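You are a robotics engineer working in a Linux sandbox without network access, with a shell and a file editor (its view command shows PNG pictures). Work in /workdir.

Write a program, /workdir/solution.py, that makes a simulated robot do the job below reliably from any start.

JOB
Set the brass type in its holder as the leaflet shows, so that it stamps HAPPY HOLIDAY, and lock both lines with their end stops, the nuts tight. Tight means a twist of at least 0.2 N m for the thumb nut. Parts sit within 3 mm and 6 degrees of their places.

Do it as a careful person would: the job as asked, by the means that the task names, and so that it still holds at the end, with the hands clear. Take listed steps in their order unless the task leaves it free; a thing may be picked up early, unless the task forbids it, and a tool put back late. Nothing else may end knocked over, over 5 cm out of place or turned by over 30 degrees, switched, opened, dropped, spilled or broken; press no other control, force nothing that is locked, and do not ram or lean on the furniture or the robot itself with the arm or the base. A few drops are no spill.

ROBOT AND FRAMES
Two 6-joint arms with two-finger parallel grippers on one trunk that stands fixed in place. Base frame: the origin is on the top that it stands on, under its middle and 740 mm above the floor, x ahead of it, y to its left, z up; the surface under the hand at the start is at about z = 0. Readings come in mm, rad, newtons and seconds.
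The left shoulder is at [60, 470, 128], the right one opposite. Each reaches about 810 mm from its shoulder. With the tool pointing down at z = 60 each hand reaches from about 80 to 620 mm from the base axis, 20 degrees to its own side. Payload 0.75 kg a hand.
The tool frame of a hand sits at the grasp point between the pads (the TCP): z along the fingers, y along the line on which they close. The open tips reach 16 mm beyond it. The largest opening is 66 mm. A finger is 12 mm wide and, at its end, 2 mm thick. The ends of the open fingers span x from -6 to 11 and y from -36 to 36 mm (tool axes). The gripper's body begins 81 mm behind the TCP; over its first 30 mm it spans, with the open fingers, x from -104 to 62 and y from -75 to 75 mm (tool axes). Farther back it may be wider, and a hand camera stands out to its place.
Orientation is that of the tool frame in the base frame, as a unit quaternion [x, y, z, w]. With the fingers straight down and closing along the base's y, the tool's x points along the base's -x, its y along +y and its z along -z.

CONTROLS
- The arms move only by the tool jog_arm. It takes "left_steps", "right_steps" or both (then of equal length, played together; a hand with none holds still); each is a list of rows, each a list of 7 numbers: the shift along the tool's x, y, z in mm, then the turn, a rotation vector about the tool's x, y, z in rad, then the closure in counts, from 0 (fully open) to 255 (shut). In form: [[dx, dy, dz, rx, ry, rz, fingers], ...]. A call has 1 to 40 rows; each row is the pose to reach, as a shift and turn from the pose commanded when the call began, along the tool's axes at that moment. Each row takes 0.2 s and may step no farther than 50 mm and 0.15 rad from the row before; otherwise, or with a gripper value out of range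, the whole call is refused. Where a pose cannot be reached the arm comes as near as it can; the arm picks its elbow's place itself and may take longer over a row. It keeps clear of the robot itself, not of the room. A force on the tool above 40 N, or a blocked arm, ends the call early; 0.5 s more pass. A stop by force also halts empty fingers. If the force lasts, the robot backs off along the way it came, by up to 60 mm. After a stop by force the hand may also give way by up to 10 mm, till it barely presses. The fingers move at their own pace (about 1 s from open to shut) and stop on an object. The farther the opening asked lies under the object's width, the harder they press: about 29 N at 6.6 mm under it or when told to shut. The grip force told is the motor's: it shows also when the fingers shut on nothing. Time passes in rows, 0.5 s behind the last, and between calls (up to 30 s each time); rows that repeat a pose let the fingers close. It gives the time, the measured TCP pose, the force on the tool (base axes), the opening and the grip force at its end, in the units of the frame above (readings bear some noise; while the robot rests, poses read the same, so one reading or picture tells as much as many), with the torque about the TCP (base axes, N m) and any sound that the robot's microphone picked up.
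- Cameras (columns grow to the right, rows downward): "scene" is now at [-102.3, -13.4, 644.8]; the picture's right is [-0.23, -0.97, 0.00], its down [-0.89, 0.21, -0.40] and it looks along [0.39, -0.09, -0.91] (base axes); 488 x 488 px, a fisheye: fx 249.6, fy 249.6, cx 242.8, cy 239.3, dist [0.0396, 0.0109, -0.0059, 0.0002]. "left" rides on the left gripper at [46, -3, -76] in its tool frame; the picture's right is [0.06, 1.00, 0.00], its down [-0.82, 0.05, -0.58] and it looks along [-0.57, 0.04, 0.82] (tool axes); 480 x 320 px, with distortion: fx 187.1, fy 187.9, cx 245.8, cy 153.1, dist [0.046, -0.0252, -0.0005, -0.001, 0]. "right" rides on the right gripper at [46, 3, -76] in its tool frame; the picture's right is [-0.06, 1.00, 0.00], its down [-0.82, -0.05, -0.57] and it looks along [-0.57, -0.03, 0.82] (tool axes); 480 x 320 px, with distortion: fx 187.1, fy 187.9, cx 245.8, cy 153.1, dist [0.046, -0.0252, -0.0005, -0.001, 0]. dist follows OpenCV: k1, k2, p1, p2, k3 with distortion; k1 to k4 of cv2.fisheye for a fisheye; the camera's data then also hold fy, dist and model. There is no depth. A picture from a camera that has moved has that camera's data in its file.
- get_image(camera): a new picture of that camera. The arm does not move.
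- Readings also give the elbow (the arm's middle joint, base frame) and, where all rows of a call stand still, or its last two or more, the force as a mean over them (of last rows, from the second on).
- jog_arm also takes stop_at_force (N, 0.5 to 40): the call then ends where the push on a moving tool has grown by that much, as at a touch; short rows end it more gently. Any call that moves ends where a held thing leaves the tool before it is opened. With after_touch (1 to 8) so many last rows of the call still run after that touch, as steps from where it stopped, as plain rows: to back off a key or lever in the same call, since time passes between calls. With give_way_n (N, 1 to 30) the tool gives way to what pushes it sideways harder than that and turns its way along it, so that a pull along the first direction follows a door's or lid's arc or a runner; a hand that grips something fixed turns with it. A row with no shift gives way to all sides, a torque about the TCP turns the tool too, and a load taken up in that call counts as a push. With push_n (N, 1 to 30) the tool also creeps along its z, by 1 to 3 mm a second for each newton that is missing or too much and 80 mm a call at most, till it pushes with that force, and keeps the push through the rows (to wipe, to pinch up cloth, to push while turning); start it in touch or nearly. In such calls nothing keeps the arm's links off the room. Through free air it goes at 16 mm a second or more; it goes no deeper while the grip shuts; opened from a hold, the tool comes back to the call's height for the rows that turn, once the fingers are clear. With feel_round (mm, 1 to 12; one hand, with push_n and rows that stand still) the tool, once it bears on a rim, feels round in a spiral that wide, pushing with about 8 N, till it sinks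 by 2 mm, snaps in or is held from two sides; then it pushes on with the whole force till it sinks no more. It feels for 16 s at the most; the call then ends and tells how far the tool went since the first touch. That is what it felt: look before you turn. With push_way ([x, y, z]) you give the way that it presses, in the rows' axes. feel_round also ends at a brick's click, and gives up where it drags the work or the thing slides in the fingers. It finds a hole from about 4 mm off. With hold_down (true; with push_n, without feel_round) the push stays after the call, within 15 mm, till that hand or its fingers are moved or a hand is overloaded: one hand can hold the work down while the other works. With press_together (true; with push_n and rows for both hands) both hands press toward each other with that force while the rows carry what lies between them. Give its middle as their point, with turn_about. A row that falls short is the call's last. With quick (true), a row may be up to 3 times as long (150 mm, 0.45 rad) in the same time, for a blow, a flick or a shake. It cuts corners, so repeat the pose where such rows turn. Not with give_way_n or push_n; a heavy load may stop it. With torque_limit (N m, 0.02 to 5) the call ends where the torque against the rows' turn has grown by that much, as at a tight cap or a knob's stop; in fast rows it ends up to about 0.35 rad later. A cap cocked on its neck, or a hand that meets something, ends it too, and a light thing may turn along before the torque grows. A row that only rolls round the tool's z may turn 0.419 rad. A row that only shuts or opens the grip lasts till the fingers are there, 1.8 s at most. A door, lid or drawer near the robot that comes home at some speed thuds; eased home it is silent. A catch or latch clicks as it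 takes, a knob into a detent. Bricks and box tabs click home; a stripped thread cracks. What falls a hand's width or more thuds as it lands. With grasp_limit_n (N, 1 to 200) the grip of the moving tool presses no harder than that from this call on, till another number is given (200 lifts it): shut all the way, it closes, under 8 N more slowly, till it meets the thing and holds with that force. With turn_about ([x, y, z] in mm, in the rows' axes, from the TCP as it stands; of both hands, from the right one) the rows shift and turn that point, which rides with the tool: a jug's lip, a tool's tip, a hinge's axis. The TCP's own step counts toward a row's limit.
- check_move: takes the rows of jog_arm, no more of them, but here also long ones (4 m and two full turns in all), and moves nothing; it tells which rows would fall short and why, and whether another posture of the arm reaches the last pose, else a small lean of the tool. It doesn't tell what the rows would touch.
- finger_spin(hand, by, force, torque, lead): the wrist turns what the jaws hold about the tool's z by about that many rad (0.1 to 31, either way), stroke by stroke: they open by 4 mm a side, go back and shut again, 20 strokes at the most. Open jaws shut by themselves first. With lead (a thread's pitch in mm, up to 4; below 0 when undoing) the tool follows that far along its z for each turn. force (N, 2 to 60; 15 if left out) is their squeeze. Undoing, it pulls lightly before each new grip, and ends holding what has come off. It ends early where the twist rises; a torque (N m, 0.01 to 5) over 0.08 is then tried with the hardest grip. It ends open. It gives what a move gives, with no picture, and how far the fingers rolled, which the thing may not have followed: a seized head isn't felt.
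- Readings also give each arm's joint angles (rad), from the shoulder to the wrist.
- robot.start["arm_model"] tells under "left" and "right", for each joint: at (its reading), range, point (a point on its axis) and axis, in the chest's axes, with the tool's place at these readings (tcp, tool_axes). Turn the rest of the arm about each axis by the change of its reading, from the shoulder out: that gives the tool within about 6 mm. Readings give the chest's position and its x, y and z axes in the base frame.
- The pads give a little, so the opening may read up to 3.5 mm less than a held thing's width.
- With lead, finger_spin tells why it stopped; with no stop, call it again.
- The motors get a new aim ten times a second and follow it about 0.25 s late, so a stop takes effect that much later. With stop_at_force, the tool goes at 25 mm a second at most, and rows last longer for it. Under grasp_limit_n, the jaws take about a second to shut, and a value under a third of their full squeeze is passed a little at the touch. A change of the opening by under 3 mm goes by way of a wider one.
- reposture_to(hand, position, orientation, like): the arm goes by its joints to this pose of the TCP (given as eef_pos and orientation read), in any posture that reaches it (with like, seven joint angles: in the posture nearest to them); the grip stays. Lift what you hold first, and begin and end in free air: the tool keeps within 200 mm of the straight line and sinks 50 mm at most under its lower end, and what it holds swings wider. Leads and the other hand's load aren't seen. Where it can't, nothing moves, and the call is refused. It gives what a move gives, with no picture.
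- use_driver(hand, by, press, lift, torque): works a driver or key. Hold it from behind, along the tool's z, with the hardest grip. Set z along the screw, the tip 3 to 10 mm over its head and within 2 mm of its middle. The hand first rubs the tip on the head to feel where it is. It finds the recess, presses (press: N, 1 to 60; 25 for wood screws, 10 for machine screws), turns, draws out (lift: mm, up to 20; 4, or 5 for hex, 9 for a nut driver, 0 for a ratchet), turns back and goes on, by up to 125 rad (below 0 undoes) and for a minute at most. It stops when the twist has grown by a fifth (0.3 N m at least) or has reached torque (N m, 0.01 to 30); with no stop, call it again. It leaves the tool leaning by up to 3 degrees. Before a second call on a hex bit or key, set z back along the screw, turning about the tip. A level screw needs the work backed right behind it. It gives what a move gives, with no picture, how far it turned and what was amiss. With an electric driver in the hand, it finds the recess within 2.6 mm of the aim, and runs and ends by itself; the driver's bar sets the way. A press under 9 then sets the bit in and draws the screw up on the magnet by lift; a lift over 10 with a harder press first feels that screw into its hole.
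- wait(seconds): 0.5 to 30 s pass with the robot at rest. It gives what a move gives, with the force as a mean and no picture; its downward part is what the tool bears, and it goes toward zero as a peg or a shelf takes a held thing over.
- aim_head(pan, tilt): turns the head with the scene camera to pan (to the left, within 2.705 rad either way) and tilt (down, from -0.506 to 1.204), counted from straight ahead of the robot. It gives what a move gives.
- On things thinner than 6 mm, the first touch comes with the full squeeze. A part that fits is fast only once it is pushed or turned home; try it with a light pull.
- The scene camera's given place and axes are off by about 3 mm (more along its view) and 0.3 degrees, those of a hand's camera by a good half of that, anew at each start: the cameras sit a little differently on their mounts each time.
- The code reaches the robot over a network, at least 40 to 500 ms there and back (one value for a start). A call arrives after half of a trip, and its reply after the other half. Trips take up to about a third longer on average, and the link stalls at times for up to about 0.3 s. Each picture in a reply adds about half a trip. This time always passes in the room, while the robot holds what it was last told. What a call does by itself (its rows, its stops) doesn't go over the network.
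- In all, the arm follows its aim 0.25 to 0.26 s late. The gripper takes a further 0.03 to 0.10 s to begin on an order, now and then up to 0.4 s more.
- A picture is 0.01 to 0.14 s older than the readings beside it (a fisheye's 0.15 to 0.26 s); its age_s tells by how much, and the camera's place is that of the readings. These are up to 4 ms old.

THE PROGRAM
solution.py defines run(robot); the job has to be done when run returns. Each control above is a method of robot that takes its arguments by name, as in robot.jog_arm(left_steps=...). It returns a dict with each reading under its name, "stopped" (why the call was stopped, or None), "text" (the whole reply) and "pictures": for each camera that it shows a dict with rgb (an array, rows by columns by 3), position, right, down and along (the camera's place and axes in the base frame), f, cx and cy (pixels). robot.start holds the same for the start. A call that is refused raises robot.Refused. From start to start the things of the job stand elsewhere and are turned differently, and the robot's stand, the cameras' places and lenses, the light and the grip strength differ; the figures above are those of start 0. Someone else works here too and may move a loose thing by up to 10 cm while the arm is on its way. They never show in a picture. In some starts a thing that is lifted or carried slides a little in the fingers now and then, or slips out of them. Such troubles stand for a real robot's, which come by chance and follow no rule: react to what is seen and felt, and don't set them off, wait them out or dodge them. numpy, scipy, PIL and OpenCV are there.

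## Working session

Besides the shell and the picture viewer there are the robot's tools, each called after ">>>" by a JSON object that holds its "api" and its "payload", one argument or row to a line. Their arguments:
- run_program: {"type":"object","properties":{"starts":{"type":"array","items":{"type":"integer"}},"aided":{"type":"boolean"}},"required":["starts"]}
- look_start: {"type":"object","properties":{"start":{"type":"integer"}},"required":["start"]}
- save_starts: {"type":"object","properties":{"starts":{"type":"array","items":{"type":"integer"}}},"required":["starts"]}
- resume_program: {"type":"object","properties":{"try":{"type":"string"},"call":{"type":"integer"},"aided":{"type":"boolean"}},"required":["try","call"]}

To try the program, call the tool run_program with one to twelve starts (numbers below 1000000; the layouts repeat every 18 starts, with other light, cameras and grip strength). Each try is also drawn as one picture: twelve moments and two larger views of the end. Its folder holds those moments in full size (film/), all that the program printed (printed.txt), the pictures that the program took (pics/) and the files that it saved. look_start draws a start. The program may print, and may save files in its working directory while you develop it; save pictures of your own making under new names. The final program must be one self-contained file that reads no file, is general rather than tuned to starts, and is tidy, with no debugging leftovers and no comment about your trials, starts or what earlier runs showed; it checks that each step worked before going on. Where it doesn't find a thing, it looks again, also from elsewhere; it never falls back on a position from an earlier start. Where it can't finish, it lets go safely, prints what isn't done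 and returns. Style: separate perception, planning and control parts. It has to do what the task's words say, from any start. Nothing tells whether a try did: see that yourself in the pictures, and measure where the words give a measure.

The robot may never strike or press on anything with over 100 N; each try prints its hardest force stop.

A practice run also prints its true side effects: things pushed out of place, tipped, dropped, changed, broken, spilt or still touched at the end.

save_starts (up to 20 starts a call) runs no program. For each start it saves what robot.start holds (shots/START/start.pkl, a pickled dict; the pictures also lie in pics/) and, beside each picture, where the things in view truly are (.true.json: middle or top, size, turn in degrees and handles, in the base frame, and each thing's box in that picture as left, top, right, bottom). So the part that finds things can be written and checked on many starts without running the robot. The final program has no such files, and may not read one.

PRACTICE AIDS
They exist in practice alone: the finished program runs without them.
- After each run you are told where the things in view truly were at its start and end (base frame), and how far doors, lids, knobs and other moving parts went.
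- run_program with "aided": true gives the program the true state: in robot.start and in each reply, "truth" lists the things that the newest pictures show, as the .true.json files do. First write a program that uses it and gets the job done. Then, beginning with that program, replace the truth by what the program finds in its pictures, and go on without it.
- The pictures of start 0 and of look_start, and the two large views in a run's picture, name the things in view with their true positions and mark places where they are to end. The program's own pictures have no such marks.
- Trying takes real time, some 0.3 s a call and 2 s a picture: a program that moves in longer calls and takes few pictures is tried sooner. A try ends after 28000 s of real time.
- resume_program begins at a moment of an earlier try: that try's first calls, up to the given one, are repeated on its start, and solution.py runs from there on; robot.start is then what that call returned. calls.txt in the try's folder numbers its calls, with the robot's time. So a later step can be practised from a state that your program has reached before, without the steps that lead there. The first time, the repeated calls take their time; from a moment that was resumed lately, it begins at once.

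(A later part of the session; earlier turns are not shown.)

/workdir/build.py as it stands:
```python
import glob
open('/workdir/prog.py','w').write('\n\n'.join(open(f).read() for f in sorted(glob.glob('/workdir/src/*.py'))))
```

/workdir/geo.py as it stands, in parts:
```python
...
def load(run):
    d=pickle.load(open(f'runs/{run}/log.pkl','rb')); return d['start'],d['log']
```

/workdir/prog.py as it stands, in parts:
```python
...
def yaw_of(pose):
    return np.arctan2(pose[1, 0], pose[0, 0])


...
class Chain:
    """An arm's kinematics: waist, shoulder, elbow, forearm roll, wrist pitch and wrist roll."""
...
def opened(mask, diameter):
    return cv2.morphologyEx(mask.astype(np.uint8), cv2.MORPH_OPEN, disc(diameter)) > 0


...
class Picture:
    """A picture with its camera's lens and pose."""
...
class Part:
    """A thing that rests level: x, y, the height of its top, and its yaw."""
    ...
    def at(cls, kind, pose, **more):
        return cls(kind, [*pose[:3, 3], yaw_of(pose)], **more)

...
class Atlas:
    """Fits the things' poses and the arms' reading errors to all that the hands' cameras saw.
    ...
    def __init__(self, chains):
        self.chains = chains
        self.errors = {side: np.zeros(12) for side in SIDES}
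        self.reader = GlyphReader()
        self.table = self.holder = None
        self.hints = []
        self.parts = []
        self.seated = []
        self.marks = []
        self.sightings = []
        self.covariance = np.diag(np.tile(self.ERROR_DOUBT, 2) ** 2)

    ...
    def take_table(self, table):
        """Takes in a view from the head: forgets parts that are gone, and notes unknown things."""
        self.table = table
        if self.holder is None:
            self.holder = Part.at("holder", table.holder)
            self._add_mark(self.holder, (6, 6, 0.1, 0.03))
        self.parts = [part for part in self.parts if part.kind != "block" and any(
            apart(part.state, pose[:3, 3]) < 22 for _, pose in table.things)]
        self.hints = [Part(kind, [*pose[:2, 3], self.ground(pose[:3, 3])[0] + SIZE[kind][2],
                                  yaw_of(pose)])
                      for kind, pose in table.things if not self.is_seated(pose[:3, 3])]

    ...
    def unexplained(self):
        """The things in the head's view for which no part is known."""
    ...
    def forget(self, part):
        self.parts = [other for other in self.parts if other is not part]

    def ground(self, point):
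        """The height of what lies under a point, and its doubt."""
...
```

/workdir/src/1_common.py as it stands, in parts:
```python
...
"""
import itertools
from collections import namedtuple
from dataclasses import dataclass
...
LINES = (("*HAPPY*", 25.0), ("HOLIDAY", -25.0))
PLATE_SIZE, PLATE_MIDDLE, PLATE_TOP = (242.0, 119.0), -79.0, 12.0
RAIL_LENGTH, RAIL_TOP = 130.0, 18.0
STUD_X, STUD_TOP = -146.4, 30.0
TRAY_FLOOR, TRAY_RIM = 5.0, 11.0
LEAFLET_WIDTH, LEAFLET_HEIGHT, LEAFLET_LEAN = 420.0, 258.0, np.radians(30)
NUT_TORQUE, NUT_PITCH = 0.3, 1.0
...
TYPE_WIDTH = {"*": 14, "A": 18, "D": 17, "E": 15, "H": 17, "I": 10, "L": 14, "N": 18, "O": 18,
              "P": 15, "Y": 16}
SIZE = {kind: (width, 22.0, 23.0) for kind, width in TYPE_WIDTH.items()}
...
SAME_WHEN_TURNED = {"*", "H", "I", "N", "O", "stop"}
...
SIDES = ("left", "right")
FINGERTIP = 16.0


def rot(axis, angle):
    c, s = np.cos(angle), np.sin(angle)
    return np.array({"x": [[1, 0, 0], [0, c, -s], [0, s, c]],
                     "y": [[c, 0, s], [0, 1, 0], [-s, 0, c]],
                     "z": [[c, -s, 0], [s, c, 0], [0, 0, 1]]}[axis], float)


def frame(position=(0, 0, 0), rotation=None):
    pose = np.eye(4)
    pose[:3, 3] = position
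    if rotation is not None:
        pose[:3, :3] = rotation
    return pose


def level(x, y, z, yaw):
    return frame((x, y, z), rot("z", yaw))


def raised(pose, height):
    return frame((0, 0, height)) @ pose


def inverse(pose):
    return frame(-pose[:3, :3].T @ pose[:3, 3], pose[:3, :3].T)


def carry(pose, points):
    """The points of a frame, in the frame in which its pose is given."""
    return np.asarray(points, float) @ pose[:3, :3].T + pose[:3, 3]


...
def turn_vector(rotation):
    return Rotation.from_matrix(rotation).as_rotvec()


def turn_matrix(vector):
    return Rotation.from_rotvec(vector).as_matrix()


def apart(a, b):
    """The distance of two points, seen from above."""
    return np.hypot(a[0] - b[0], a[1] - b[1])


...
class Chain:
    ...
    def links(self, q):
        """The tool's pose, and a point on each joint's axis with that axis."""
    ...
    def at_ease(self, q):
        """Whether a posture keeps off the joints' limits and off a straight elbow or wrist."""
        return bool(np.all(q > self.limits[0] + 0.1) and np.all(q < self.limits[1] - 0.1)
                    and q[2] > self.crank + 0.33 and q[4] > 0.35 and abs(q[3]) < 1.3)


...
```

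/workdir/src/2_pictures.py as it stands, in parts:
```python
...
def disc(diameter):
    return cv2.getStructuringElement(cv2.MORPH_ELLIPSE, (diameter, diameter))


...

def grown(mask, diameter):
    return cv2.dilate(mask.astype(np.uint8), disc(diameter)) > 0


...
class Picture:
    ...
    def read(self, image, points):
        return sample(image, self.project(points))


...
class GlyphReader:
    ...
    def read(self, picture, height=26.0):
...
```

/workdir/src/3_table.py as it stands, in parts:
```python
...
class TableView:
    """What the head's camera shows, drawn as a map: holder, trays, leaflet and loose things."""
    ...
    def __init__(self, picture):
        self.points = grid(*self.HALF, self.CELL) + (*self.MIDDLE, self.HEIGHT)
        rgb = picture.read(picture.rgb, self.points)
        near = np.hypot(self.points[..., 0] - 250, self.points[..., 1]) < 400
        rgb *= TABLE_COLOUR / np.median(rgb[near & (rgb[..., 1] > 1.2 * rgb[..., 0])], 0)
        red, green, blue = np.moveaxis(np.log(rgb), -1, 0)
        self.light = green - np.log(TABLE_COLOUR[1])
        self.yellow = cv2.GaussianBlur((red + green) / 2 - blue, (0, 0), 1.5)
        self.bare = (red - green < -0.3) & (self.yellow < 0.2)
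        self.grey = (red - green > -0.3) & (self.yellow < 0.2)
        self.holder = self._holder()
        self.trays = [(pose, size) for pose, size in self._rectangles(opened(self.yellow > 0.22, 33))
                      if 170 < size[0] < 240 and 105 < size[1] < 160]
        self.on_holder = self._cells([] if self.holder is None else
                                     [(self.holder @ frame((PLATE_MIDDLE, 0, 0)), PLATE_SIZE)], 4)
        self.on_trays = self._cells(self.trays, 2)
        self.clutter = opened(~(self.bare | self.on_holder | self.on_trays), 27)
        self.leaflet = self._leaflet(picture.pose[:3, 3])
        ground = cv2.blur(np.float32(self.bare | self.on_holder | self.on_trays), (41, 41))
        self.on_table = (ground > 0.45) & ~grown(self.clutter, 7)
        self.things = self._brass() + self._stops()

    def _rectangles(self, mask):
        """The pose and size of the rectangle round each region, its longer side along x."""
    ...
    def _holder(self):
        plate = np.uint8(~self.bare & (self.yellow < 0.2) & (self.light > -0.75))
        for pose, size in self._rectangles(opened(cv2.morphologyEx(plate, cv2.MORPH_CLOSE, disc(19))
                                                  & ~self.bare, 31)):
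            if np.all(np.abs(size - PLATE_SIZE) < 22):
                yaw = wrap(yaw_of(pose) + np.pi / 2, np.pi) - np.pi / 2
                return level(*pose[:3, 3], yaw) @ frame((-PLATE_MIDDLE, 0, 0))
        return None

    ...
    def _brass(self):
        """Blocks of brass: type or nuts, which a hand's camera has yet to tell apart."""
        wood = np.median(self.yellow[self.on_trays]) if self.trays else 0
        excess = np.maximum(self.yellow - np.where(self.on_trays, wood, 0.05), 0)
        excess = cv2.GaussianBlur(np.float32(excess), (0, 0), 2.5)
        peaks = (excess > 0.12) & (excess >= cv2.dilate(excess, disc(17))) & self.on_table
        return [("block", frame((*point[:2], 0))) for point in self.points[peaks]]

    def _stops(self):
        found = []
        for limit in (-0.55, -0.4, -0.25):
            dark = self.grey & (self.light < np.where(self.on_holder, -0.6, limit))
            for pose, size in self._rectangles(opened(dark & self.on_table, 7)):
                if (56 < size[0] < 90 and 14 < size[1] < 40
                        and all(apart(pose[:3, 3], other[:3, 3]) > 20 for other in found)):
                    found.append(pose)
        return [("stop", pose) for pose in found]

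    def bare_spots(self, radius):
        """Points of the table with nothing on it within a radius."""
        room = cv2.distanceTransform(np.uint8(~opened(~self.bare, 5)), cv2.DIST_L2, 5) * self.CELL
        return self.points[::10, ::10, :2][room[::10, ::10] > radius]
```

View /workdir/v/a.png

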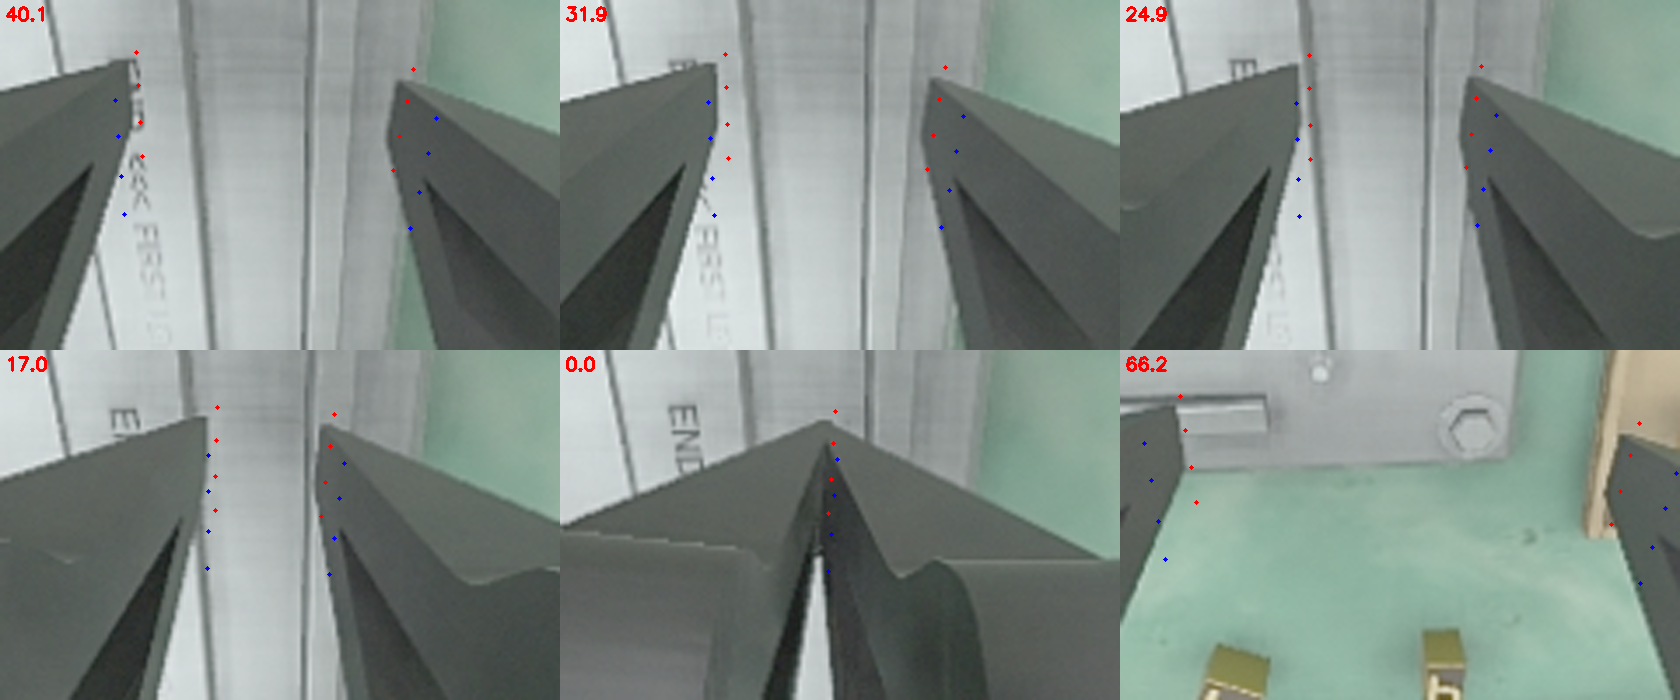

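```bash
cd /workdir
cat > src/5_plan.py <<'E'
# =============================================================================
# Planning: what is in the way
# =============================================================================

def hand_outline(opening):
    """Points on the hand in the tool's frame, each with the room that it needs."""
    back, across, outer, sign = np.meshgrid((0, 3, 6, 10, 15, 21, 30, 45, 65), (0, 0.5, 1), (0, 1),
                                            (-1, 1))
    fingers = np.stack([-6 - 0.05 * back + across * (17 + 0.2 * back),
                        sign * (opening / 2 + outer * (3 + 0.42 * back)),
                        FINGERTIP - back, 0.5 + 0.05 * back], -1).reshape(-1, 4)
    body = itertools.product(np.linspace(-104, 62, 7), np.linspace(-75, 75, 7), (-81, -111), [4])
    camera = itertools.product((63,), (-22, 0, 22), (-64, -110), [4])
    wrist = itertools.product((-50, 0, 50), (-40, 0, 40), (-150, -200, -235), [4])
    return np.vstack([fingers, *body, *camera, *wrist])


class Room:
    """All that the hand must keep clear of, as upright boxes with rounded corners."""

    def __init__(self, atlas, without=None):
        self.chains = atlas.chains
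        holder, table = atlas.holder.pose, atlas.table
        solids = [(frame(), (5000, 5000), 0),
                  (holder @ frame((PLATE_MIDDLE, 0, PLATE_TOP)), PLATE_SIZE, 0.5),
                  (holder @ frame((15 - (RAIL_LENGTH + 15) / 2, 0, RAIL_TOP)),
                   (RAIL_LENGTH + 15, 90), 0)]
        solids += [(holder @ frame((STUD_X, y, STUD_TOP)), (0, 0), 3) for _, y in LINES]
        solids += [(holder @ frame((x, y, RAIL_TOP)), (0, 0), 8)
                   for x in BOLT_X for y in (-BOLT_Y, BOLT_Y)]
        for pose, (length, width) in table.trays:
            solids.append((raised(pose, TRAY_FLOOR), (length, width), 0))
            for sign in (-1, 1):
                solids += [(pose @ frame((sign * (length / 2 - 3), 0, TRAY_RIM)), (0, width), 6),
                           (pose @ frame((0, sign * (width / 2 - 3), TRAY_RIM)), (length, 0), 6)]
        if atlas.leaflet is not None:
            slope = LEAFLET_HEIGHT / np.cos(LEAFLET_LEAN)
            face = atlas.leaflet @ frame(rotation=rot("y", LEAFLET_LEAN - np.pi / 2))
            solids.append((face @ frame((slope / 2, 0, 8)), (slope + 10, LEAFLET_WIDTH), 15))
        solids += [(frame((x, y, top)), (0, 0), radius) for x, y, top, radius in ROBOT_BODY]
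        solids += [(frame((*point, 60)), (20, 20), 5) for point in table.clutter_spots]
        for part in atlas.parts + atlas.seated:
            if part is not without:
                round_part = part.kind == "nut"
                solids.append((part.pose, (0, 0) if round_part else part.size[:2], 13 * round_part))
        solids += [(hint.pose, hint.size[:2], 4) for hint in atlas.unexplained()]
        self.poses = np.array([inverse(pose)[:3] for pose, _, _ in solids])
        self.half = np.array([size for _, size, _ in solids], float)[:, :, None] / 2
        self.radius = np.array([radius for _, _, radius in solids], float)[:, None]

    def admits(self, side, tool, opening, margin=0.0):
        """Whether an arm can take a pose with ease, and with room for its hand and forearm."""
        chain = self.chains[side]
        joints = chain.joints(tool)
        if not chain.at_ease(joints):
            return False
        outline = hand_outline(opening)
        forearm = np.linspace(*chain.links(joints)[1][2:4], 8)
        points = np.vstack([carry(tool, outline[:, :3]), forearm])
        local = self.poses[:, :, :3] @ points.T + self.poses[:, :, 3:]
        beside = np.linalg.norm(np.maximum(np.abs(local[:, :2]) - self.half, 0), axis=1)
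        clearance = np.maximum(beside - self.radius, local[:, 2]).min(0)
        return bool(np.all(clearance > np.r_[outline[:, 3], [40] * len(forearm)] + margin))


# =============================================================================
# Planning: routes, views, grasps and moves
# =============================================================================

TRAVEL_HEIGHT, WIDE_OPEN = 85.0, 66.0

Slot = namedtuple("Slot", "kind place")
Grasp = namedtuple("Grasp", "hold width gap tilt cost")
Move = namedtuple("Move", "side part start grasp goal final")


def job_slots():
    """Every part's place in the holder's frame, in the leaflet's order."""
    slots = []
    for text, y in LINES:
        widths = np.array([TYPE_WIDTH[sign] for sign in text])
        slots += [Slot(sign, frame((x, y, PLATE_TOP + SIZE[sign][2])))
                  for sign, x in zip(text, widths / 2 - widths.cumsum())]
    for kind, under in (("stop", 0), ("nut", SIZE["stop"][2])):
        slots += [Slot(kind, frame((STUD_X, y, PLATE_TOP + under + SIZE[kind][2])))
                  for _, y in LINES]
    return slots


def pointing_down(yaw, tilt=0.0):
    return rot("z", yaw) @ rot("y", np.pi + tilt)


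def aloft(tool):
    return raised(tool, max(0.0, TRAVEL_HEIGHT - tool[2, 3]))


def straight(start, goal, step):
    """Poses along a line, after the start and up to the goal."""
    shift, turn = goal[:3, 3] - start[:3, 3], turn_vector(goal[:3, :3] @ start[:3, :3].T)
    count = int(max(np.linalg.norm(shift) / step, np.linalg.norm(turn) / 0.1)) + 1
    return [frame(start[:3, 3] + share * shift, turn_matrix(share * turn) @ start[:3, :3])
            for share in np.arange(1, count + 1) / count]


def tool_pose(part_pose, grasp):
    return part_pose @ inverse(grasp.hold)


def make_grasp(part, turn, tilt, depth, gap, shift=0.0, cost=0.0):
    """A pinch at some depth under a part's top, `shift` along the part's x from its middle."""
    pinch = (0 if part.kind == "nut" else PINCH[0], *PINCH[1:])
    tool = frame((shift, 0, -depth), pointing_down(*np.radians([turn, tilt]))) @ frame(pinch * -ONE)
    width = part.size[0 if turn % 180 == 90 else 1]
    return Grasp(inverse(tool), width, gap, tilt, cost + abs(tilt) / 12 + 0.1 * (7 - gap) ** 2)


def grasps(part):
    """The ways to take a part from above, the best first."""
    turns = {"nut": range(0, 360, 30), "stop": (0, 180)}.get(part.kind, (0, 90, 180, 270))
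    deepest = min(8.5, part.size[2] - 6)
    found = []
    for turn, tilt, shallower, gap, off_middle in itertools.product(
            turns, (0, -12, 12, -24, 24, -36, 36), (0, 1.5, 3), (7, 4, 2.5),
            (0, -22, 22) if part.kind == "stop" else (0,)):
        off_neighbour = min(0, part.size[0] / 2 - 8.5) * (turn % 180 == 0)
        found.append(make_grasp(part, turn, tilt, deepest - shallower, gap,
                                off_middle + off_neighbour, shallower + abs(off_middle) / 10))
    return sorted(found, key=lambda grasp: grasp.cost)


class Planner:
    """Chooses where the hands go, given all that the Atlas knows."""

    def __init__(self, atlas):
        self.atlas, self.chains = atlas, atlas.chains

    def parking(self, side):
        """A pose high up at the arm's own side, out of the other arm's way and of the view."""
        shoulder = self.chains[side].shoulder
        yaw = np.sign(shoulder[1]) * 1.1
        return frame((*(shoulder + rot("z", yaw) @ (210, 0, 0))[:2], 250), pointing_down(yaw))

    def drawn_in(self, side, tool, radius, height):
        """A pose brought nearer to the shoulder and higher, but not turned."""
        shoulder = self.chains[side].shoulder
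        out = (tool[:3, 3] - shoulder)[:2]
        out *= min(1, radius / np.linalg.norm(out))
        return frame((*(shoulder[:2] + out), max(height, tool[2, 3])), tool[:3, :3])

    def _swing(self, side, start, goal):
        """Poses for which the joints turn evenly and the height changes evenly."""
        chain = self.chains[side]
        first, last = chain.joints(start), chain.joints(goal)
        turn = np.abs(last - first)
        count = int(max(np.linalg.norm(goal[:3, 3] - start[:3, 3]) / 28,
                        turn[0] / 0.06, (turn[0] + turn[3] + turn[5]) / 0.12, turn[4] / 0.1) + 0.99)
        path = []
        for share in np.arange(1, count + 1) / max(count, 1):
            path.append(chain.pose(first + share * (last - first)))
            path[-1][2, 3] = start[2, 3] + share * (goal[2, 3] - start[2, 3])
        return path

    def route(self, side, start, goal, opening, without=None):
        """Poses that lead up, across and down from one pose to another, or None."""
        room, up, over = Room(self.atlas, without), aloft(start), aloft(goal)
        detours = ((700, 0), (480, 115), (400, 140), (320, 170), (250, 220))
        for margin, (radius, height) in itertools.product((20, 0, -3), detours):
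            stations = [up, *(self.drawn_in(side, end, radius, height) for end in (up, over)), over]
            across = sum((self._swing(side, *leg) for leg in itertools.pairwise(stations)), [])
            away = [min(apart(pose[:3, 3], end[:3, 3]) for end in (up, over)) for pose in across]
            if all(room.admits(side, pose, opening, min(margin, 0.12 * distance))
                   for pose, distance in zip(across, away)):
                return straight(start, up, 12) + across + straight(over, goal, 12)
        return None

    def strain(self, side, tool):
        """A cost that grows toward full stretch and toward the end of the wrist's roll."""
        joints = self.chains[side].joints(tool)
        return max(0, 1.4 - joints[2]) + 0.15 * joints[5] ** 2

    def views(self, point, sides=SIDES, earlier=(), tilts=(0, -15, 15, -30, 30), distance=65.0,
              margin=3.0):
        """Poses from which a hand's camera sees a point well, unlike the earlier ones if it can."""
        room, found = Room(self.atlas), []
        for side, yaw, tilt in itertools.product(sides, range(0, 360, 30), tilts):
            tool = aloft(frame(point, pointing_down(*np.radians([yaw, tilt])))
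                         @ frame((0, 0, -distance)))
            novelty = min([2.0] + [np.linalg.norm(turn_vector(tool[:3, :3] @ pose[:3, :3].T))
                                   for pose in earlier])
            found.append((self.strain(side, tool) + abs(tilt) / 40 - 1.5 * novelty, side, tool))
        return ((side, tool) for _, side, tool in sorted(found, key=lambda view: view[0])
                if room.admits(side, tool, WIDE_OPEN, margin))

    @staticmethod
    def can_grasp(room, side, pose, grasp):
        tool = tool_pose(pose, grasp)
        return (room.admits(side, tool, grasp.width + 2 * grasp.gap)
                and room.admits(side, aloft(tool), WIDE_OPEN))

    def moves(self, parts, slot):
        """Moves that bring one of these parts to a slot, or else nearer to it; the best first."""
        rooms = {part: Room(self.atlas, part) for part in parts}
        direct = [move for part in parts
                  for move in itertools.islice(self._direct(rooms[part], part, part.pose, slot), 12)]
        yield from sorted(direct, key=self._cost)
        for part in parts:
            yield from self._relays(rooms[part], part, slot)

    def _cost(self, move):
        return move.grasp.cost + sum(self.strain(move.side, tool_pose(pose, move.grasp))
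                                     for pose in (move.start, move.goal))

    def _direct(self, room, part, pose, slot, most=np.inf):
        """Moves from a pose into the slot; for type that is not standing, onto its foot."""
        if part.posture != "standing":
            yield from self._rightings(room, part, pose)
            return
        goal = self.atlas.holder.pose @ slot.place
        start_turns = (0, np.pi) if part.kind in SAME_WHEN_TURNED else (0,)
        goal_turns = np.arange(0, 2 * np.pi, np.pi / 3) if part.kind == "nut" else (0,)
        for grasp in grasps(part):
            if grasp.cost > most or not self._suits_slot(part.kind, grasp):
                continue
            for side, start_turn in itertools.product(SIDES, start_turns):
                start = pose @ level(0, 0, 0, start_turn)
                if self.can_grasp(room, side, start, grasp):
                    ends = sorted((goal @ level(0, 0, 0, turn) for turn in goal_turns),
                                  key=lambda end: self.strain(side, tool_pose(end, grasp)))
                    if self.can_grasp(room, side, ends[0], grasp._replace(gap=3)):
                        yield Move(side, part, start, grasp, ends[0], True)

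    @staticmethod
    def _suits_slot(kind, grasp):
        """Type and stops are set held across the channel, leaning away from the bar if at all."""
        tool = inverse(grasp.hold)
        if kind == "nut":
            return grasp.tilt == 0
        return abs(tool[1, 1]) > 0.9 and -0.01 < tool[0, 2] < 0.45 and abs(tool[0, 3]) < 15

    def _spots(self, part, near):
        """Bare places of the table, the nearest to a point first, well spread."""
        radius = 58 if part.kind == "stop" else 40
        others = [other for other in self.atlas.parts + self.atlas.hints if other is not part]
        chosen = []
        for spot in sorted(self.atlas.table.bare_spots(radius), key=lambda spot: apart(spot, near)):
            if (all(apart(spot, other.state) > radius + other.size[0] / 2 for other in others)
                    and all(apart(spot, other) > 50 for other in chosen)):
                chosen.append(spot)
        return chosen[:14]

    def _relays(self, room, part, slot):
        """Moves to a bare spot from which the part can be taken further."""
        starts = list(itertools.islice(
            ((side, grasp) for grasp in grasps(part) for side in SIDES
             if self.can_grasp(room, side, part.pose, grasp)), 6))
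        near = (self.atlas.holder.pose @ slot.place)[:3, 3]
        for most, (side, grasp) in itertools.product((0.5, 3.0), starts):
            for spot in self._spots(part, near):
                goals = sorted((level(*spot, part.size[2], yaw)
                                for yaw in np.radians(np.arange(0, 360, 30))),
                               key=lambda goal: self.strain(side, tool_pose(goal, grasp)))
                for goal in goals:
                    if (self.can_grasp(room, side, goal, grasp)
                            and next(self._direct(room, part, goal, slot, most), None)):
                        yield Move(side, part, part.pose, grasp, goal, False)
                        break

    def _rightings(self, room, part, pose):
        """Moves that tip a lying piece of type over the edge of its foot, onto a bare spot."""
        length, _, height = part.size
        edge = np.array([-length / 2, 0, -height])
        tipped = frame((0, 0, 1), rot("y", np.radians(-78))) @ frame(-edge)
        for (turn, tilt), gap, side in itertools.product(((0, 34), (180, -44)), (7, 4), SIDES):
            grasp = make_grasp(part, turn, tilt, height - 11, gap)
            if self.can_grasp(room, side, pose, grasp):
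                goals = [level(*spot, 0, yaw) @ tipped for spot in self._spots(part, pose[:3, 3])[:6]
                         for yaw in np.radians(np.arange(0, 360, 45))]
                goals.sort(key=lambda goal: self.strain(side, tool_pose(goal, grasp)))
                for goal in goals:
                    if self.can_grasp(room, side, goal, grasp):
                        yield Move(side, part, pose, grasp, goal, False)
                        break
E
python3 - <<'E'
import re
p='/workdir/src/5_plan.py'; s=open(p).read()
s=s.replace('''    pinch = (0 if part.kind == "nut" else PINCH[0], *PINCH[1:])
    tool = frame((shift, 0, -depth), pointing_down(*np.radians([turn, tilt]))) @ frame(pinch * -ONE)
''','''    pinch = PINCH * (part.kind != "nut", 1, 1)
    tool = frame((shift, 0, -depth), pointing_down(*np.radians([turn, tilt]))) @ frame(-pinch)
''')
s=s.replace("def hand_outline(opening):","@functools.cache\ndef hand_outline(opening):")
open(p,'w').write(s)
p='/workdir/src/1_common.py'; s=open(p).read()
s=s.replace("import itertools\n","import functools\nimport itertools\n")
s=s.replace("STUD_X, STUD_TOP = -146.4, 30.0\n","STUD_X, STUD_TOP = -146.4, 30.0\nBOLT_X, BOLT_Y = (-188.5, 33.0), 48.5\n")
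s=s.replace('''FINGERTIP = 16.0
''','''FINGERTIP, PINCH = 16.0, np.array([2.5, 0.0, 12.0])

# The head's post and the arms' bases as upright cylinders: x, y, top, radius.
ROBOT_BODY = ([(0, 0, 55, 52), (0, 0, 140, 36), (-15, 0, 700, 24), (-45, 0, 700, 24)]
              + [(x, y, top, radius) for y in (-470, 470)
                 for x, top, radius in ((60, 12, 105), (60, 175, 62), (-40, 80, 60))])
''')
open(p,'w').write(s)
p='/workdir/src/3_table.py'; s=open(p).read()
s=s.replace('''        self.things = self._brass() + self._stops()
''','''        for x, y, _, radius in ROBOT_BODY:
            self.on_table &= np.hypot(self.points[..., 0] - x, self.points[..., 1] - y) > radius - 8
        self.things = [(kind, pose) for kind, pose in self._brass() + self._stops()
                       if self.in_reach(pose[:3, 3])]
        self.clutter_spots = []

    @staticmethod
    def in_reach(point):
        return point[0] > -150 and abs(point[1]) < 620 and apart(np.abs(point), (60, 470)) < 720
''')
open(p,'w').write(s)
E
python3 build.py; python3 t17.py
```

```text
0 0.7s {'block': 18, 'nut': 0, 'stop': 2} 2 maxerr 9 [] [220.6 -30.  -91. ] True
1 0.7s {'block': 18, 'nut': 0, 'stop': 3} 2 maxerr 11 [] [368.  26. -90.] True
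2 0.7s {'block': 19, 'nut': 0, 'stop': 4} 2 maxerr 13 [] [382.1 -73.6 -89.2] True
3 0.7s {'block': 18, 'nut': 0, 'stop': 2} 2 maxerr 7 [] [320.  22. -90.] True
4 0.5s {'block': 18, 'nut': 0, 'stop': 2} 2 maxerr 4 [] [320.  71. -90.] True
5 0.6s {'block': 18, 'nut': 0, 'stop': 3} 2 maxerr 5 [] [322.  74. -90.] True
6 0.5s {'block': 18, 'nut': 0, 'stop': 4} 2 maxerr 6 [('d stop', [187.0, -188.0])] [322.  23. -90.] True
7 0.5s {'block': 18, 'nut': 0, 'stop': 3} 2 maxerr 8 [] [377.4  20.  -89.3] True
8 0.5s {'block': 18, 'nut': 0, 'stop': 3} 2 maxerr 10 [] [270. -23. -90.] True
9 0.5s {'block': 18, 'nut': 0, 'stop': 4} 2 maxerr 11 [] [366.  77. -90.] True
10 0.5s {'block': 18, 'nut': 0, 'stop': 2} 2 maxerr 7 [] [366. -78. -90.] True
11 0.5s {'block': 18, 'nut': 0, 'stop': 4} 2 maxerr 6 [] [322.  23. -90.] True
12 0.5s {'block': 18, 'nut': 0, 'stop': 5} 2 maxerr 10 [] [377.  18. -90.] True
13 0.6s {'block': 18, 'nut': 0, 'stop': 3} 2 maxerr 8 [] [318.8 -25.3 -91.8] True
14 0.5s {'block': 18, 'nut': 0, 'stop': 3} 2 maxerr 13 [] [371.  33. -90.] True
15 0.5s {'block': 18, 'nut': 0, 'stop': 3} 2 maxerr 7 [] [273. -76. -90.] True
16 0.5s {'block': 18, 'nut': 0, 'stop': 3} 2 maxerr 6 [] [369.2  23.  -92. ] True
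17 0.6s {'block': 18, 'nut': 0, 'stop': 2} 2 maxerr 9 [] [367. -76. -90.] True
4 0.5s {'block': 18, 'nut': 0, 'stop': 3} 2 maxerr 6 [] [319.  70. -90.] True
9 0.5s {'block': 18, 'nut': 0, 'stop': 4} 2 maxerr 9 [] [368.  77. -90.] True
```

View /workdir/v/a.png

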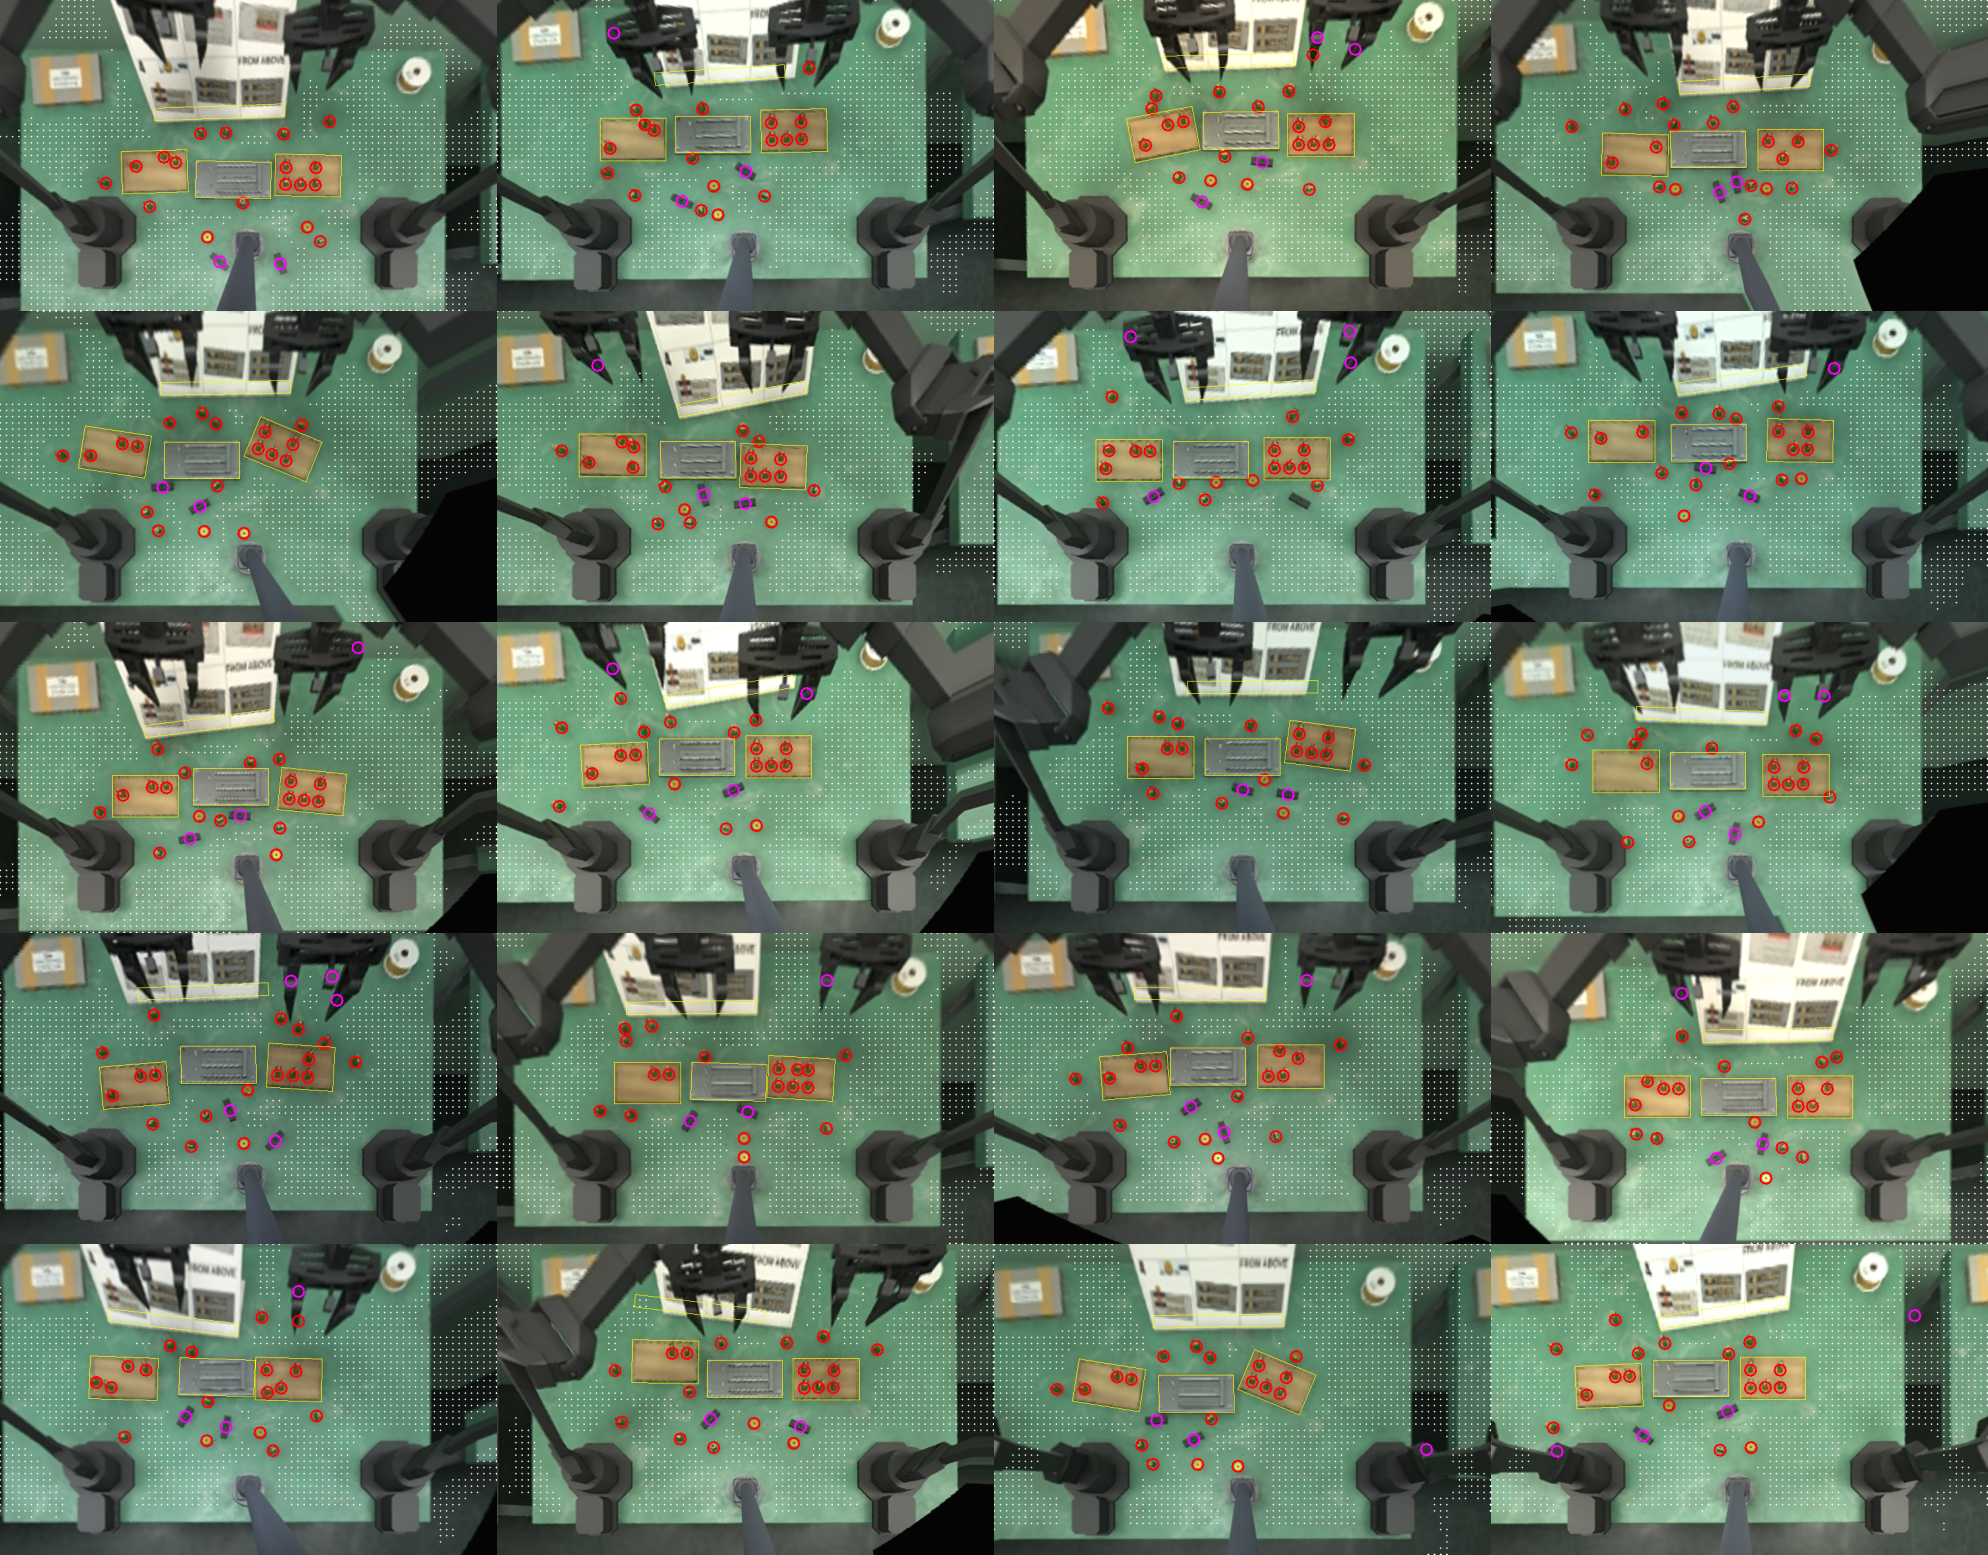

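```bash
cd /workdir; python3 - <<'E'
p='/workdir/src/3_table.py'; s=open(p).read()
s=s.replace("        self.clutter_spots = []\n","")
open(p,'w').write(s)
p='/workdir/src/5_plan.py'; s=open(p).read()
s=s.replace("        solids += [(frame((*point, 60)), (20, 20), 5) for point in table.clutter_spots]\n","")
open(p,'w').write(s)
p='/workdir/src/4_atlas.py'; s=open(p).read()
s=s.replace("self.table = self.holder = None","self.table = self.holder = self.leaflet = None")
s=s.replace('''        self.table = table
''','''        self.table = table
        if table.leaflet is not None:
            self.leaflet = table.leaflet
''')
open(p,'w').write(s)
E
python3 build.py; python3 - <<'E'
import pickle
from prog import *
np.set_printoptions(suppress=True,linewidth=170,precision=2)
V=TableView(Picture(pickle.load(open('shots/6/start.pkl','rb'))['pictures']['scene']))
i,j=np.unravel_index(np.linalg.norm(V.points[...,:2]-(187,-188),axis=-1).argmin(),V.light.shape)
print(V.light[i-12:i+13:3,j-12:j+13:2]); print(V.grey[i-12:i+13:3,j-12:j+13:2]*1); print(V.on_table[i,j])
for limit in (-0.55, -0.4, -0.25):
    dark = V.grey & (V.light < limit)
    print([(p[:2,3],s) for p,s in V._rectangles(opened(dark & V.on_table, 7)) if apart(p[:3,3],(187,-188))<50])
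E
```

```text
[[-0.28 -0.51 -0.71 -0.8  -0.81 -0.79 -0.64 -0.26 -0.05 -0.05 -0.06 -0.06 -0.03]
 [-0.53 -1.12 -0.86 -0.75 -0.77 -0.78 -0.82 -0.59 -0.24 -0.09 -0.08 -0.06 -0.04]
 [-0.14 -0.71 -1.1  -0.84 -0.75 -0.77 -0.81 -0.78 -0.51 -0.15 -0.06 -0.04 -0.03]
 [-0.08 -0.17 -0.81 -0.99 -0.79 -0.78 -0.79 -0.81 -0.76 -0.44 -0.12 -0.05 -0.04]
 [-0.1  -0.11 -0.36 -1.06 -1.05 -0.8  -0.89 -1.28 -1.04 -0.8  -0.45 -0.12 -0.08]
 [-0.12 -0.15 -0.19 -0.44 -1.15 -0.95 -0.75 -0.66 -0.81 -0.86 -0.74 -0.3  -0.08]
 [-0.12 -0.16 -0.19 -0.27 -0.59 -1.45 -0.99 -0.85 -0.86 -0.87 -0.89 -0.72 -0.22]
 [-0.1  -0.14 -0.16 -0.18 -0.23 -0.63 -1.17 -0.92 -0.82 -0.83 -0.85 -0.85 -0.63]
 [-0.08 -0.14 -0.19 -0.21 -0.23 -0.2  -0.67 -1.14 -0.86 -0.82 -0.82 -0.85 -0.86]]
[[0 0 0 1 1 1 0 0 0 0 0 0 0]
 [0 0 1 1 1 1 1 0 0 0 0 0 0]
 [0 0 0 1 1 1 1 1 0 0 0 0 0]
 [0 0 0 0 1 1 1 1 0 0 0 0 0]
 [0 0 0 0 0 1 1 0 0 0 0 0 0]
 [0 0 0 0 0 1 1 1 1 1 0 0 0]
 [0 0 0 0 0 0 1 1 1 1 1 0 0]
 [0 0 0 0 0 0 0 1 1 1 1 1 0]
 [0 0 0 0 0 0 0 0 1 1 1 1 0]]
True
[(array([ 181., -201.]), array([30.13, 17.78], dtype=float32)), (array([ 196.6, -171.8]), array([29.73, 17.21], dtype=float32))]
[(array([ 181., -201.]), array([30.13, 17.78], dtype=float32)), (array([ 196.6, -171.8]), array([29.73, 17.21], dtype=float32))]
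[(array([ 181., -201.]), array([30.13, 17.78], dtype=float32)), (array([ 196.6, -171.8]), array([29.73, 17.21], dtype=float32))]
```

```bash
cd /workdir; python3 - <<'E'
p='/workdir/src/3_table.py'; s=open(p).read()
s=s.replace("self._rectangles(opened(dark & self.on_table, 7)):","self._rectangles(opened(closed(dark & self.on_table, 5), 7)):")
s=s.replace('''        plate = np.uint8(~self.bare & (self.yellow < 0.2) & (self.light > -0.75))
        for pose, size in self._rectangles(opened(cv2.morphologyEx(plate, cv2.MORPH_CLOSE, disc(19))
                                                  & ~self.bare, 31)):
''','''        plate = ~self.bare & (self.yellow < 0.2) & (self.light > -0.75)
        for pose, size in self._rectangles(opened(closed(plate, 19) & ~self.bare, 31)):
''')
open(p,'w').write(s)
p='/workdir/src/2_pictures.py'; s=open(p).read()
s=s.replace('''def grown(mask''','''def closed(mask, diameter):
    return cv2.morphologyEx(mask.astype(np.uint8), cv2.MORPH_CLOSE, disc(diameter)) > 0


def grown(mask''')
open(p,'w').write(s)
E
python3 build.py; python3 t17.py | cut -c1-90 | awk '{print $1,$6,$8,$11,$12,$13}' | tr '\n' ';'
cat > t20.py <<'E'
import pickle,json,time,sys
from prog import *
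def make(s):
    st=pickle.load(open(f'shots/{s}/start.pkl','rb')); chains={x:Chain(st,x) for x in SIDES}
    A=Atlas(chains); V=TableView(Picture(st['pictures']['scene'])); A.take_table(V)
    for th in json.load(open(f'shots/{s}/pics/000_scene.true.json'))['things']:
        n=th['name']; k='stop' if 'stop' in n else '*' if 'star' in n else n[-1].upper() if 'letter' in n else 'nut' if 'nut' in n else None
        if k is None: continue
        P=Part(k,[*th['centre'][:2],th['foot_top_z'][1],np.radians(th['yaw'])])
        if th['tilt']>30: P.size=(23,22,18); P.posture='lying'
        A.parts.append(P)
    for h in A.unexplained():
        if h.kind=='block' and h.state[0]<480:
            if A.ground(h.state)[0]>2: A.parts.append(Part('N',[*h.state[:2],28,-1.57]))
            else: A.parts.append(Part('nut',[*h.state[:2],12,0]))
    A.hints=[]
    return A
if __name__=='__main__':
  for s in map(int,sys.argv[1:]) if sys.argv[1:] else range(18):
    A=make(s); P=Planner(A); out=[]; t0=time.time(); tool={x:P.parking(x) for x in SIDES}; worst=0
    for slot in job_slots():
        txt=slot.kind+':'
        for k in range(4):
            t=time.time(); m=next(P.moves([p for p in A.parts if p.kind==slot.kind],slot),None); worst=max(worst,time.time()-t)
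            if m is None: txt+='NONE%s'%[p.state[:2].round() for p in A.parts if p.kind==slot.kind]; break
            a,b=tool_pose(m.start,m.grasp),tool_pose(m.goal,m.grasp)
            r1=P.route(m.side,tool[m.side],aloft(a),66); r2=P.route(m.side,a,aloft(b),30,m.part); r3=P.route(m.side,b,P.parking(m.side),40,m.part)
            txt+=m.side[0]+('%d'%m.grasp.tilt if m.grasp.tilt else '')+('c%.1f'%m.grasp.cost if m.grasp.cost>abs(m.grasp.tilt)/12+.01 else '')+''.join('!%d'%i for i,r in enumerate((r1,r2,r3)) if r is None)+('' if m.final else '>')
            tool={x:P.parking(x) for x in SIDES}; tool[m.side]=aloft(b); A.forget(m.part)
            if m.final: A.seated.append(Part.at(slot.kind,m.goal)); break
            A.parts.append(Part.at(slot.kind,level(*m.goal[:2,3],SIZE[slot.kind][2],yaw_of(m.goal))))
        out.append(txt)
    print(s,'%.0fs/%.0f'%(time.time()-t0,worst),' '.join(out),flush=True)
E
python3 t20.py
```

```text
0 0, 2} 9 [] [220.6;1 0, 3} 11 [] [368.;2 0, 4} 13 [] [382.1;3 0, 2} 7 [] [320.;4 0, 2} 4 [] [320.;5 0, 3} 5 [] [322.;6 0, 3} 6 [] [322.;7 0, 4} 8 [] [377.4;8 0, 3} 10 [] [270.;9 0, 4} 11 [] [366.;10 0, 2} 7 [] [366.;11 0, 4} 6 [] [322.;12 0, 5} 10 [] [377.;13 0, 3} 8 [] [318.8;14 0, 3} 13 [] [371.;15 0, 3} 7 [] [273.;16 0, 2} 6 [] [369.2;17 0, 2} 9 [] [367.;4 0, 3} 6 [] [319.;9 0, 4} 9 [] [368.;0 9s/1 *:l H:l A:r P:l P:l Y:r *:r H:l O:r L:l-24 I:r D:lc2.0 A:r Y:r stop:l36c6.0>l stop:r12c4.7>l nut:l nut:r!1>l
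1 6s/1 *:l H:l A:l-24 P:l P:l Y:r>l *:l H:l O:r12>l L:l-24 I:l D:l A:r>l Y:r>l stop:l stop:l nut:l nut:l
2 18s/12 *:l-24 H:l-24 A:r P:l12 P:l12>l-12 Y:r>l *:rc3.0>l H:l-12 O:r L:l-12c4.0 I:r D:l A:r Y:r>l stop:l stop:l nut:l nut:l
3 6s/1 *:l H:l A:l-24 P:l P:l Y:l *:l-12 H:lc2.0 O:r L:l I:r>l D:l>l A:l12>l Y:r>l stop:l stop:l nut:l nut:l
4 9s/1 *:l H:l A:l-12 P:l P:l Y:r>l *:l H:l O:r-44>r>l L:l I:l D:l A:r>l Y:r>l stop:l stop:lc0.9 nut:l nut:l24c3.5>l
5 6s/1 *:l H:l A:l P:l P:l Y:l-24 *:rc1.5>l H:l O:l-12 L:l I:r>l D:l A:l Y:l-24 stop:l stop:l nut:l nut:l
6 9s/1 *:l24 H:l A:l-24 P:l P:l Y:r>l *:r>l H:l O:r L:l I:r>l D:l A:l-24 Y:r>l stop:l stop:r>l nut:l nut:l
7 7s/1 *:l H:l A:r>l P:l P:l24 Y:r>l *:NONE[array([447.,  13.])] H:l O:r>l L:l I:l D:l A:r>l Y:r>l stop:l stop:l nut:l nut:r>l
8 7s/1 *:r H:l A:r P:l P:l Y:r>l *:l12>l-12 H:l O:l L:l I:r D:l12 A:r Y:r>l stop:l stop:l nut:l nut:r12>l
9 5s/1 *:l H:l A:l-12 P:l P:l Y:r>l *:r12>l H:l O:l-12 L:l I:l D:l A:l-24 Y:r>l stop:l stop:l nut:l nut:l
10 8s/2 *:r-12 H:l-24 A:r P:l12 P:l-12 Y:r>l *:l H:l-12 O:r L:l I:r D:l A:r Y:r stop:l stop:l-24c5.0 nut:r>l nut:r>l
11 6s/1 *:r H:l A:l-24 P:l P:l24>l Y:r>l *:NONE[] H:lc1.5 O:r L:lc3.0 I:r-12>l D:l A:l-24 Y:r>l stop:l stop:l nut:l nut:l
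12 11s/5 *:l H:l A:l-24 P:l P:l Y:r>l *:NONE[array([ 443., -244.])] H:l O:r-12>l L:l I:r>l D:l A:r>l Y:r>l stop:l stop:l nut:l nut:l
13 6s/1 *:r H:l A:r P:l P:l-12 Y:r>l *:l H:l O:r L:l-24 I:r D:lc3.0 A:r>l Y:r>l stop:l stop:l nut:l nut:l24c3.5>l
14 5s/1 *:l H:l A:l-24 P:l P:lc1.5 Y:l *:r>l H:l O:r>l L:l I:l-12 D:l A:l24 Y:r>l stop:l stop:l nut:l nut:l
15 6s/1 *:r H:l-12 A:r P:l P:l Y:r *:l H:l O:r L:l-24>r I:r D:l A:r Y:r stop:l stop:l36c8.2>l nut:l nut:r24c3.5>l
16 6s/1 *:l H:l A:l-24 P:l P:l12 Y:l *:r12>l H:l O:r36>l L:l I:r>l D:lc3.0 A:r>l Y:r>l stop:l stop:l nut:l nut:l
17 5s/1 *:r H:l-24 A:r P:l12 P:l12>r Y:r>l *:l H:l-12 O:r L:l I:r D:l A:r Y:r stop:l stop:r>l nut:l nut:r>l
```

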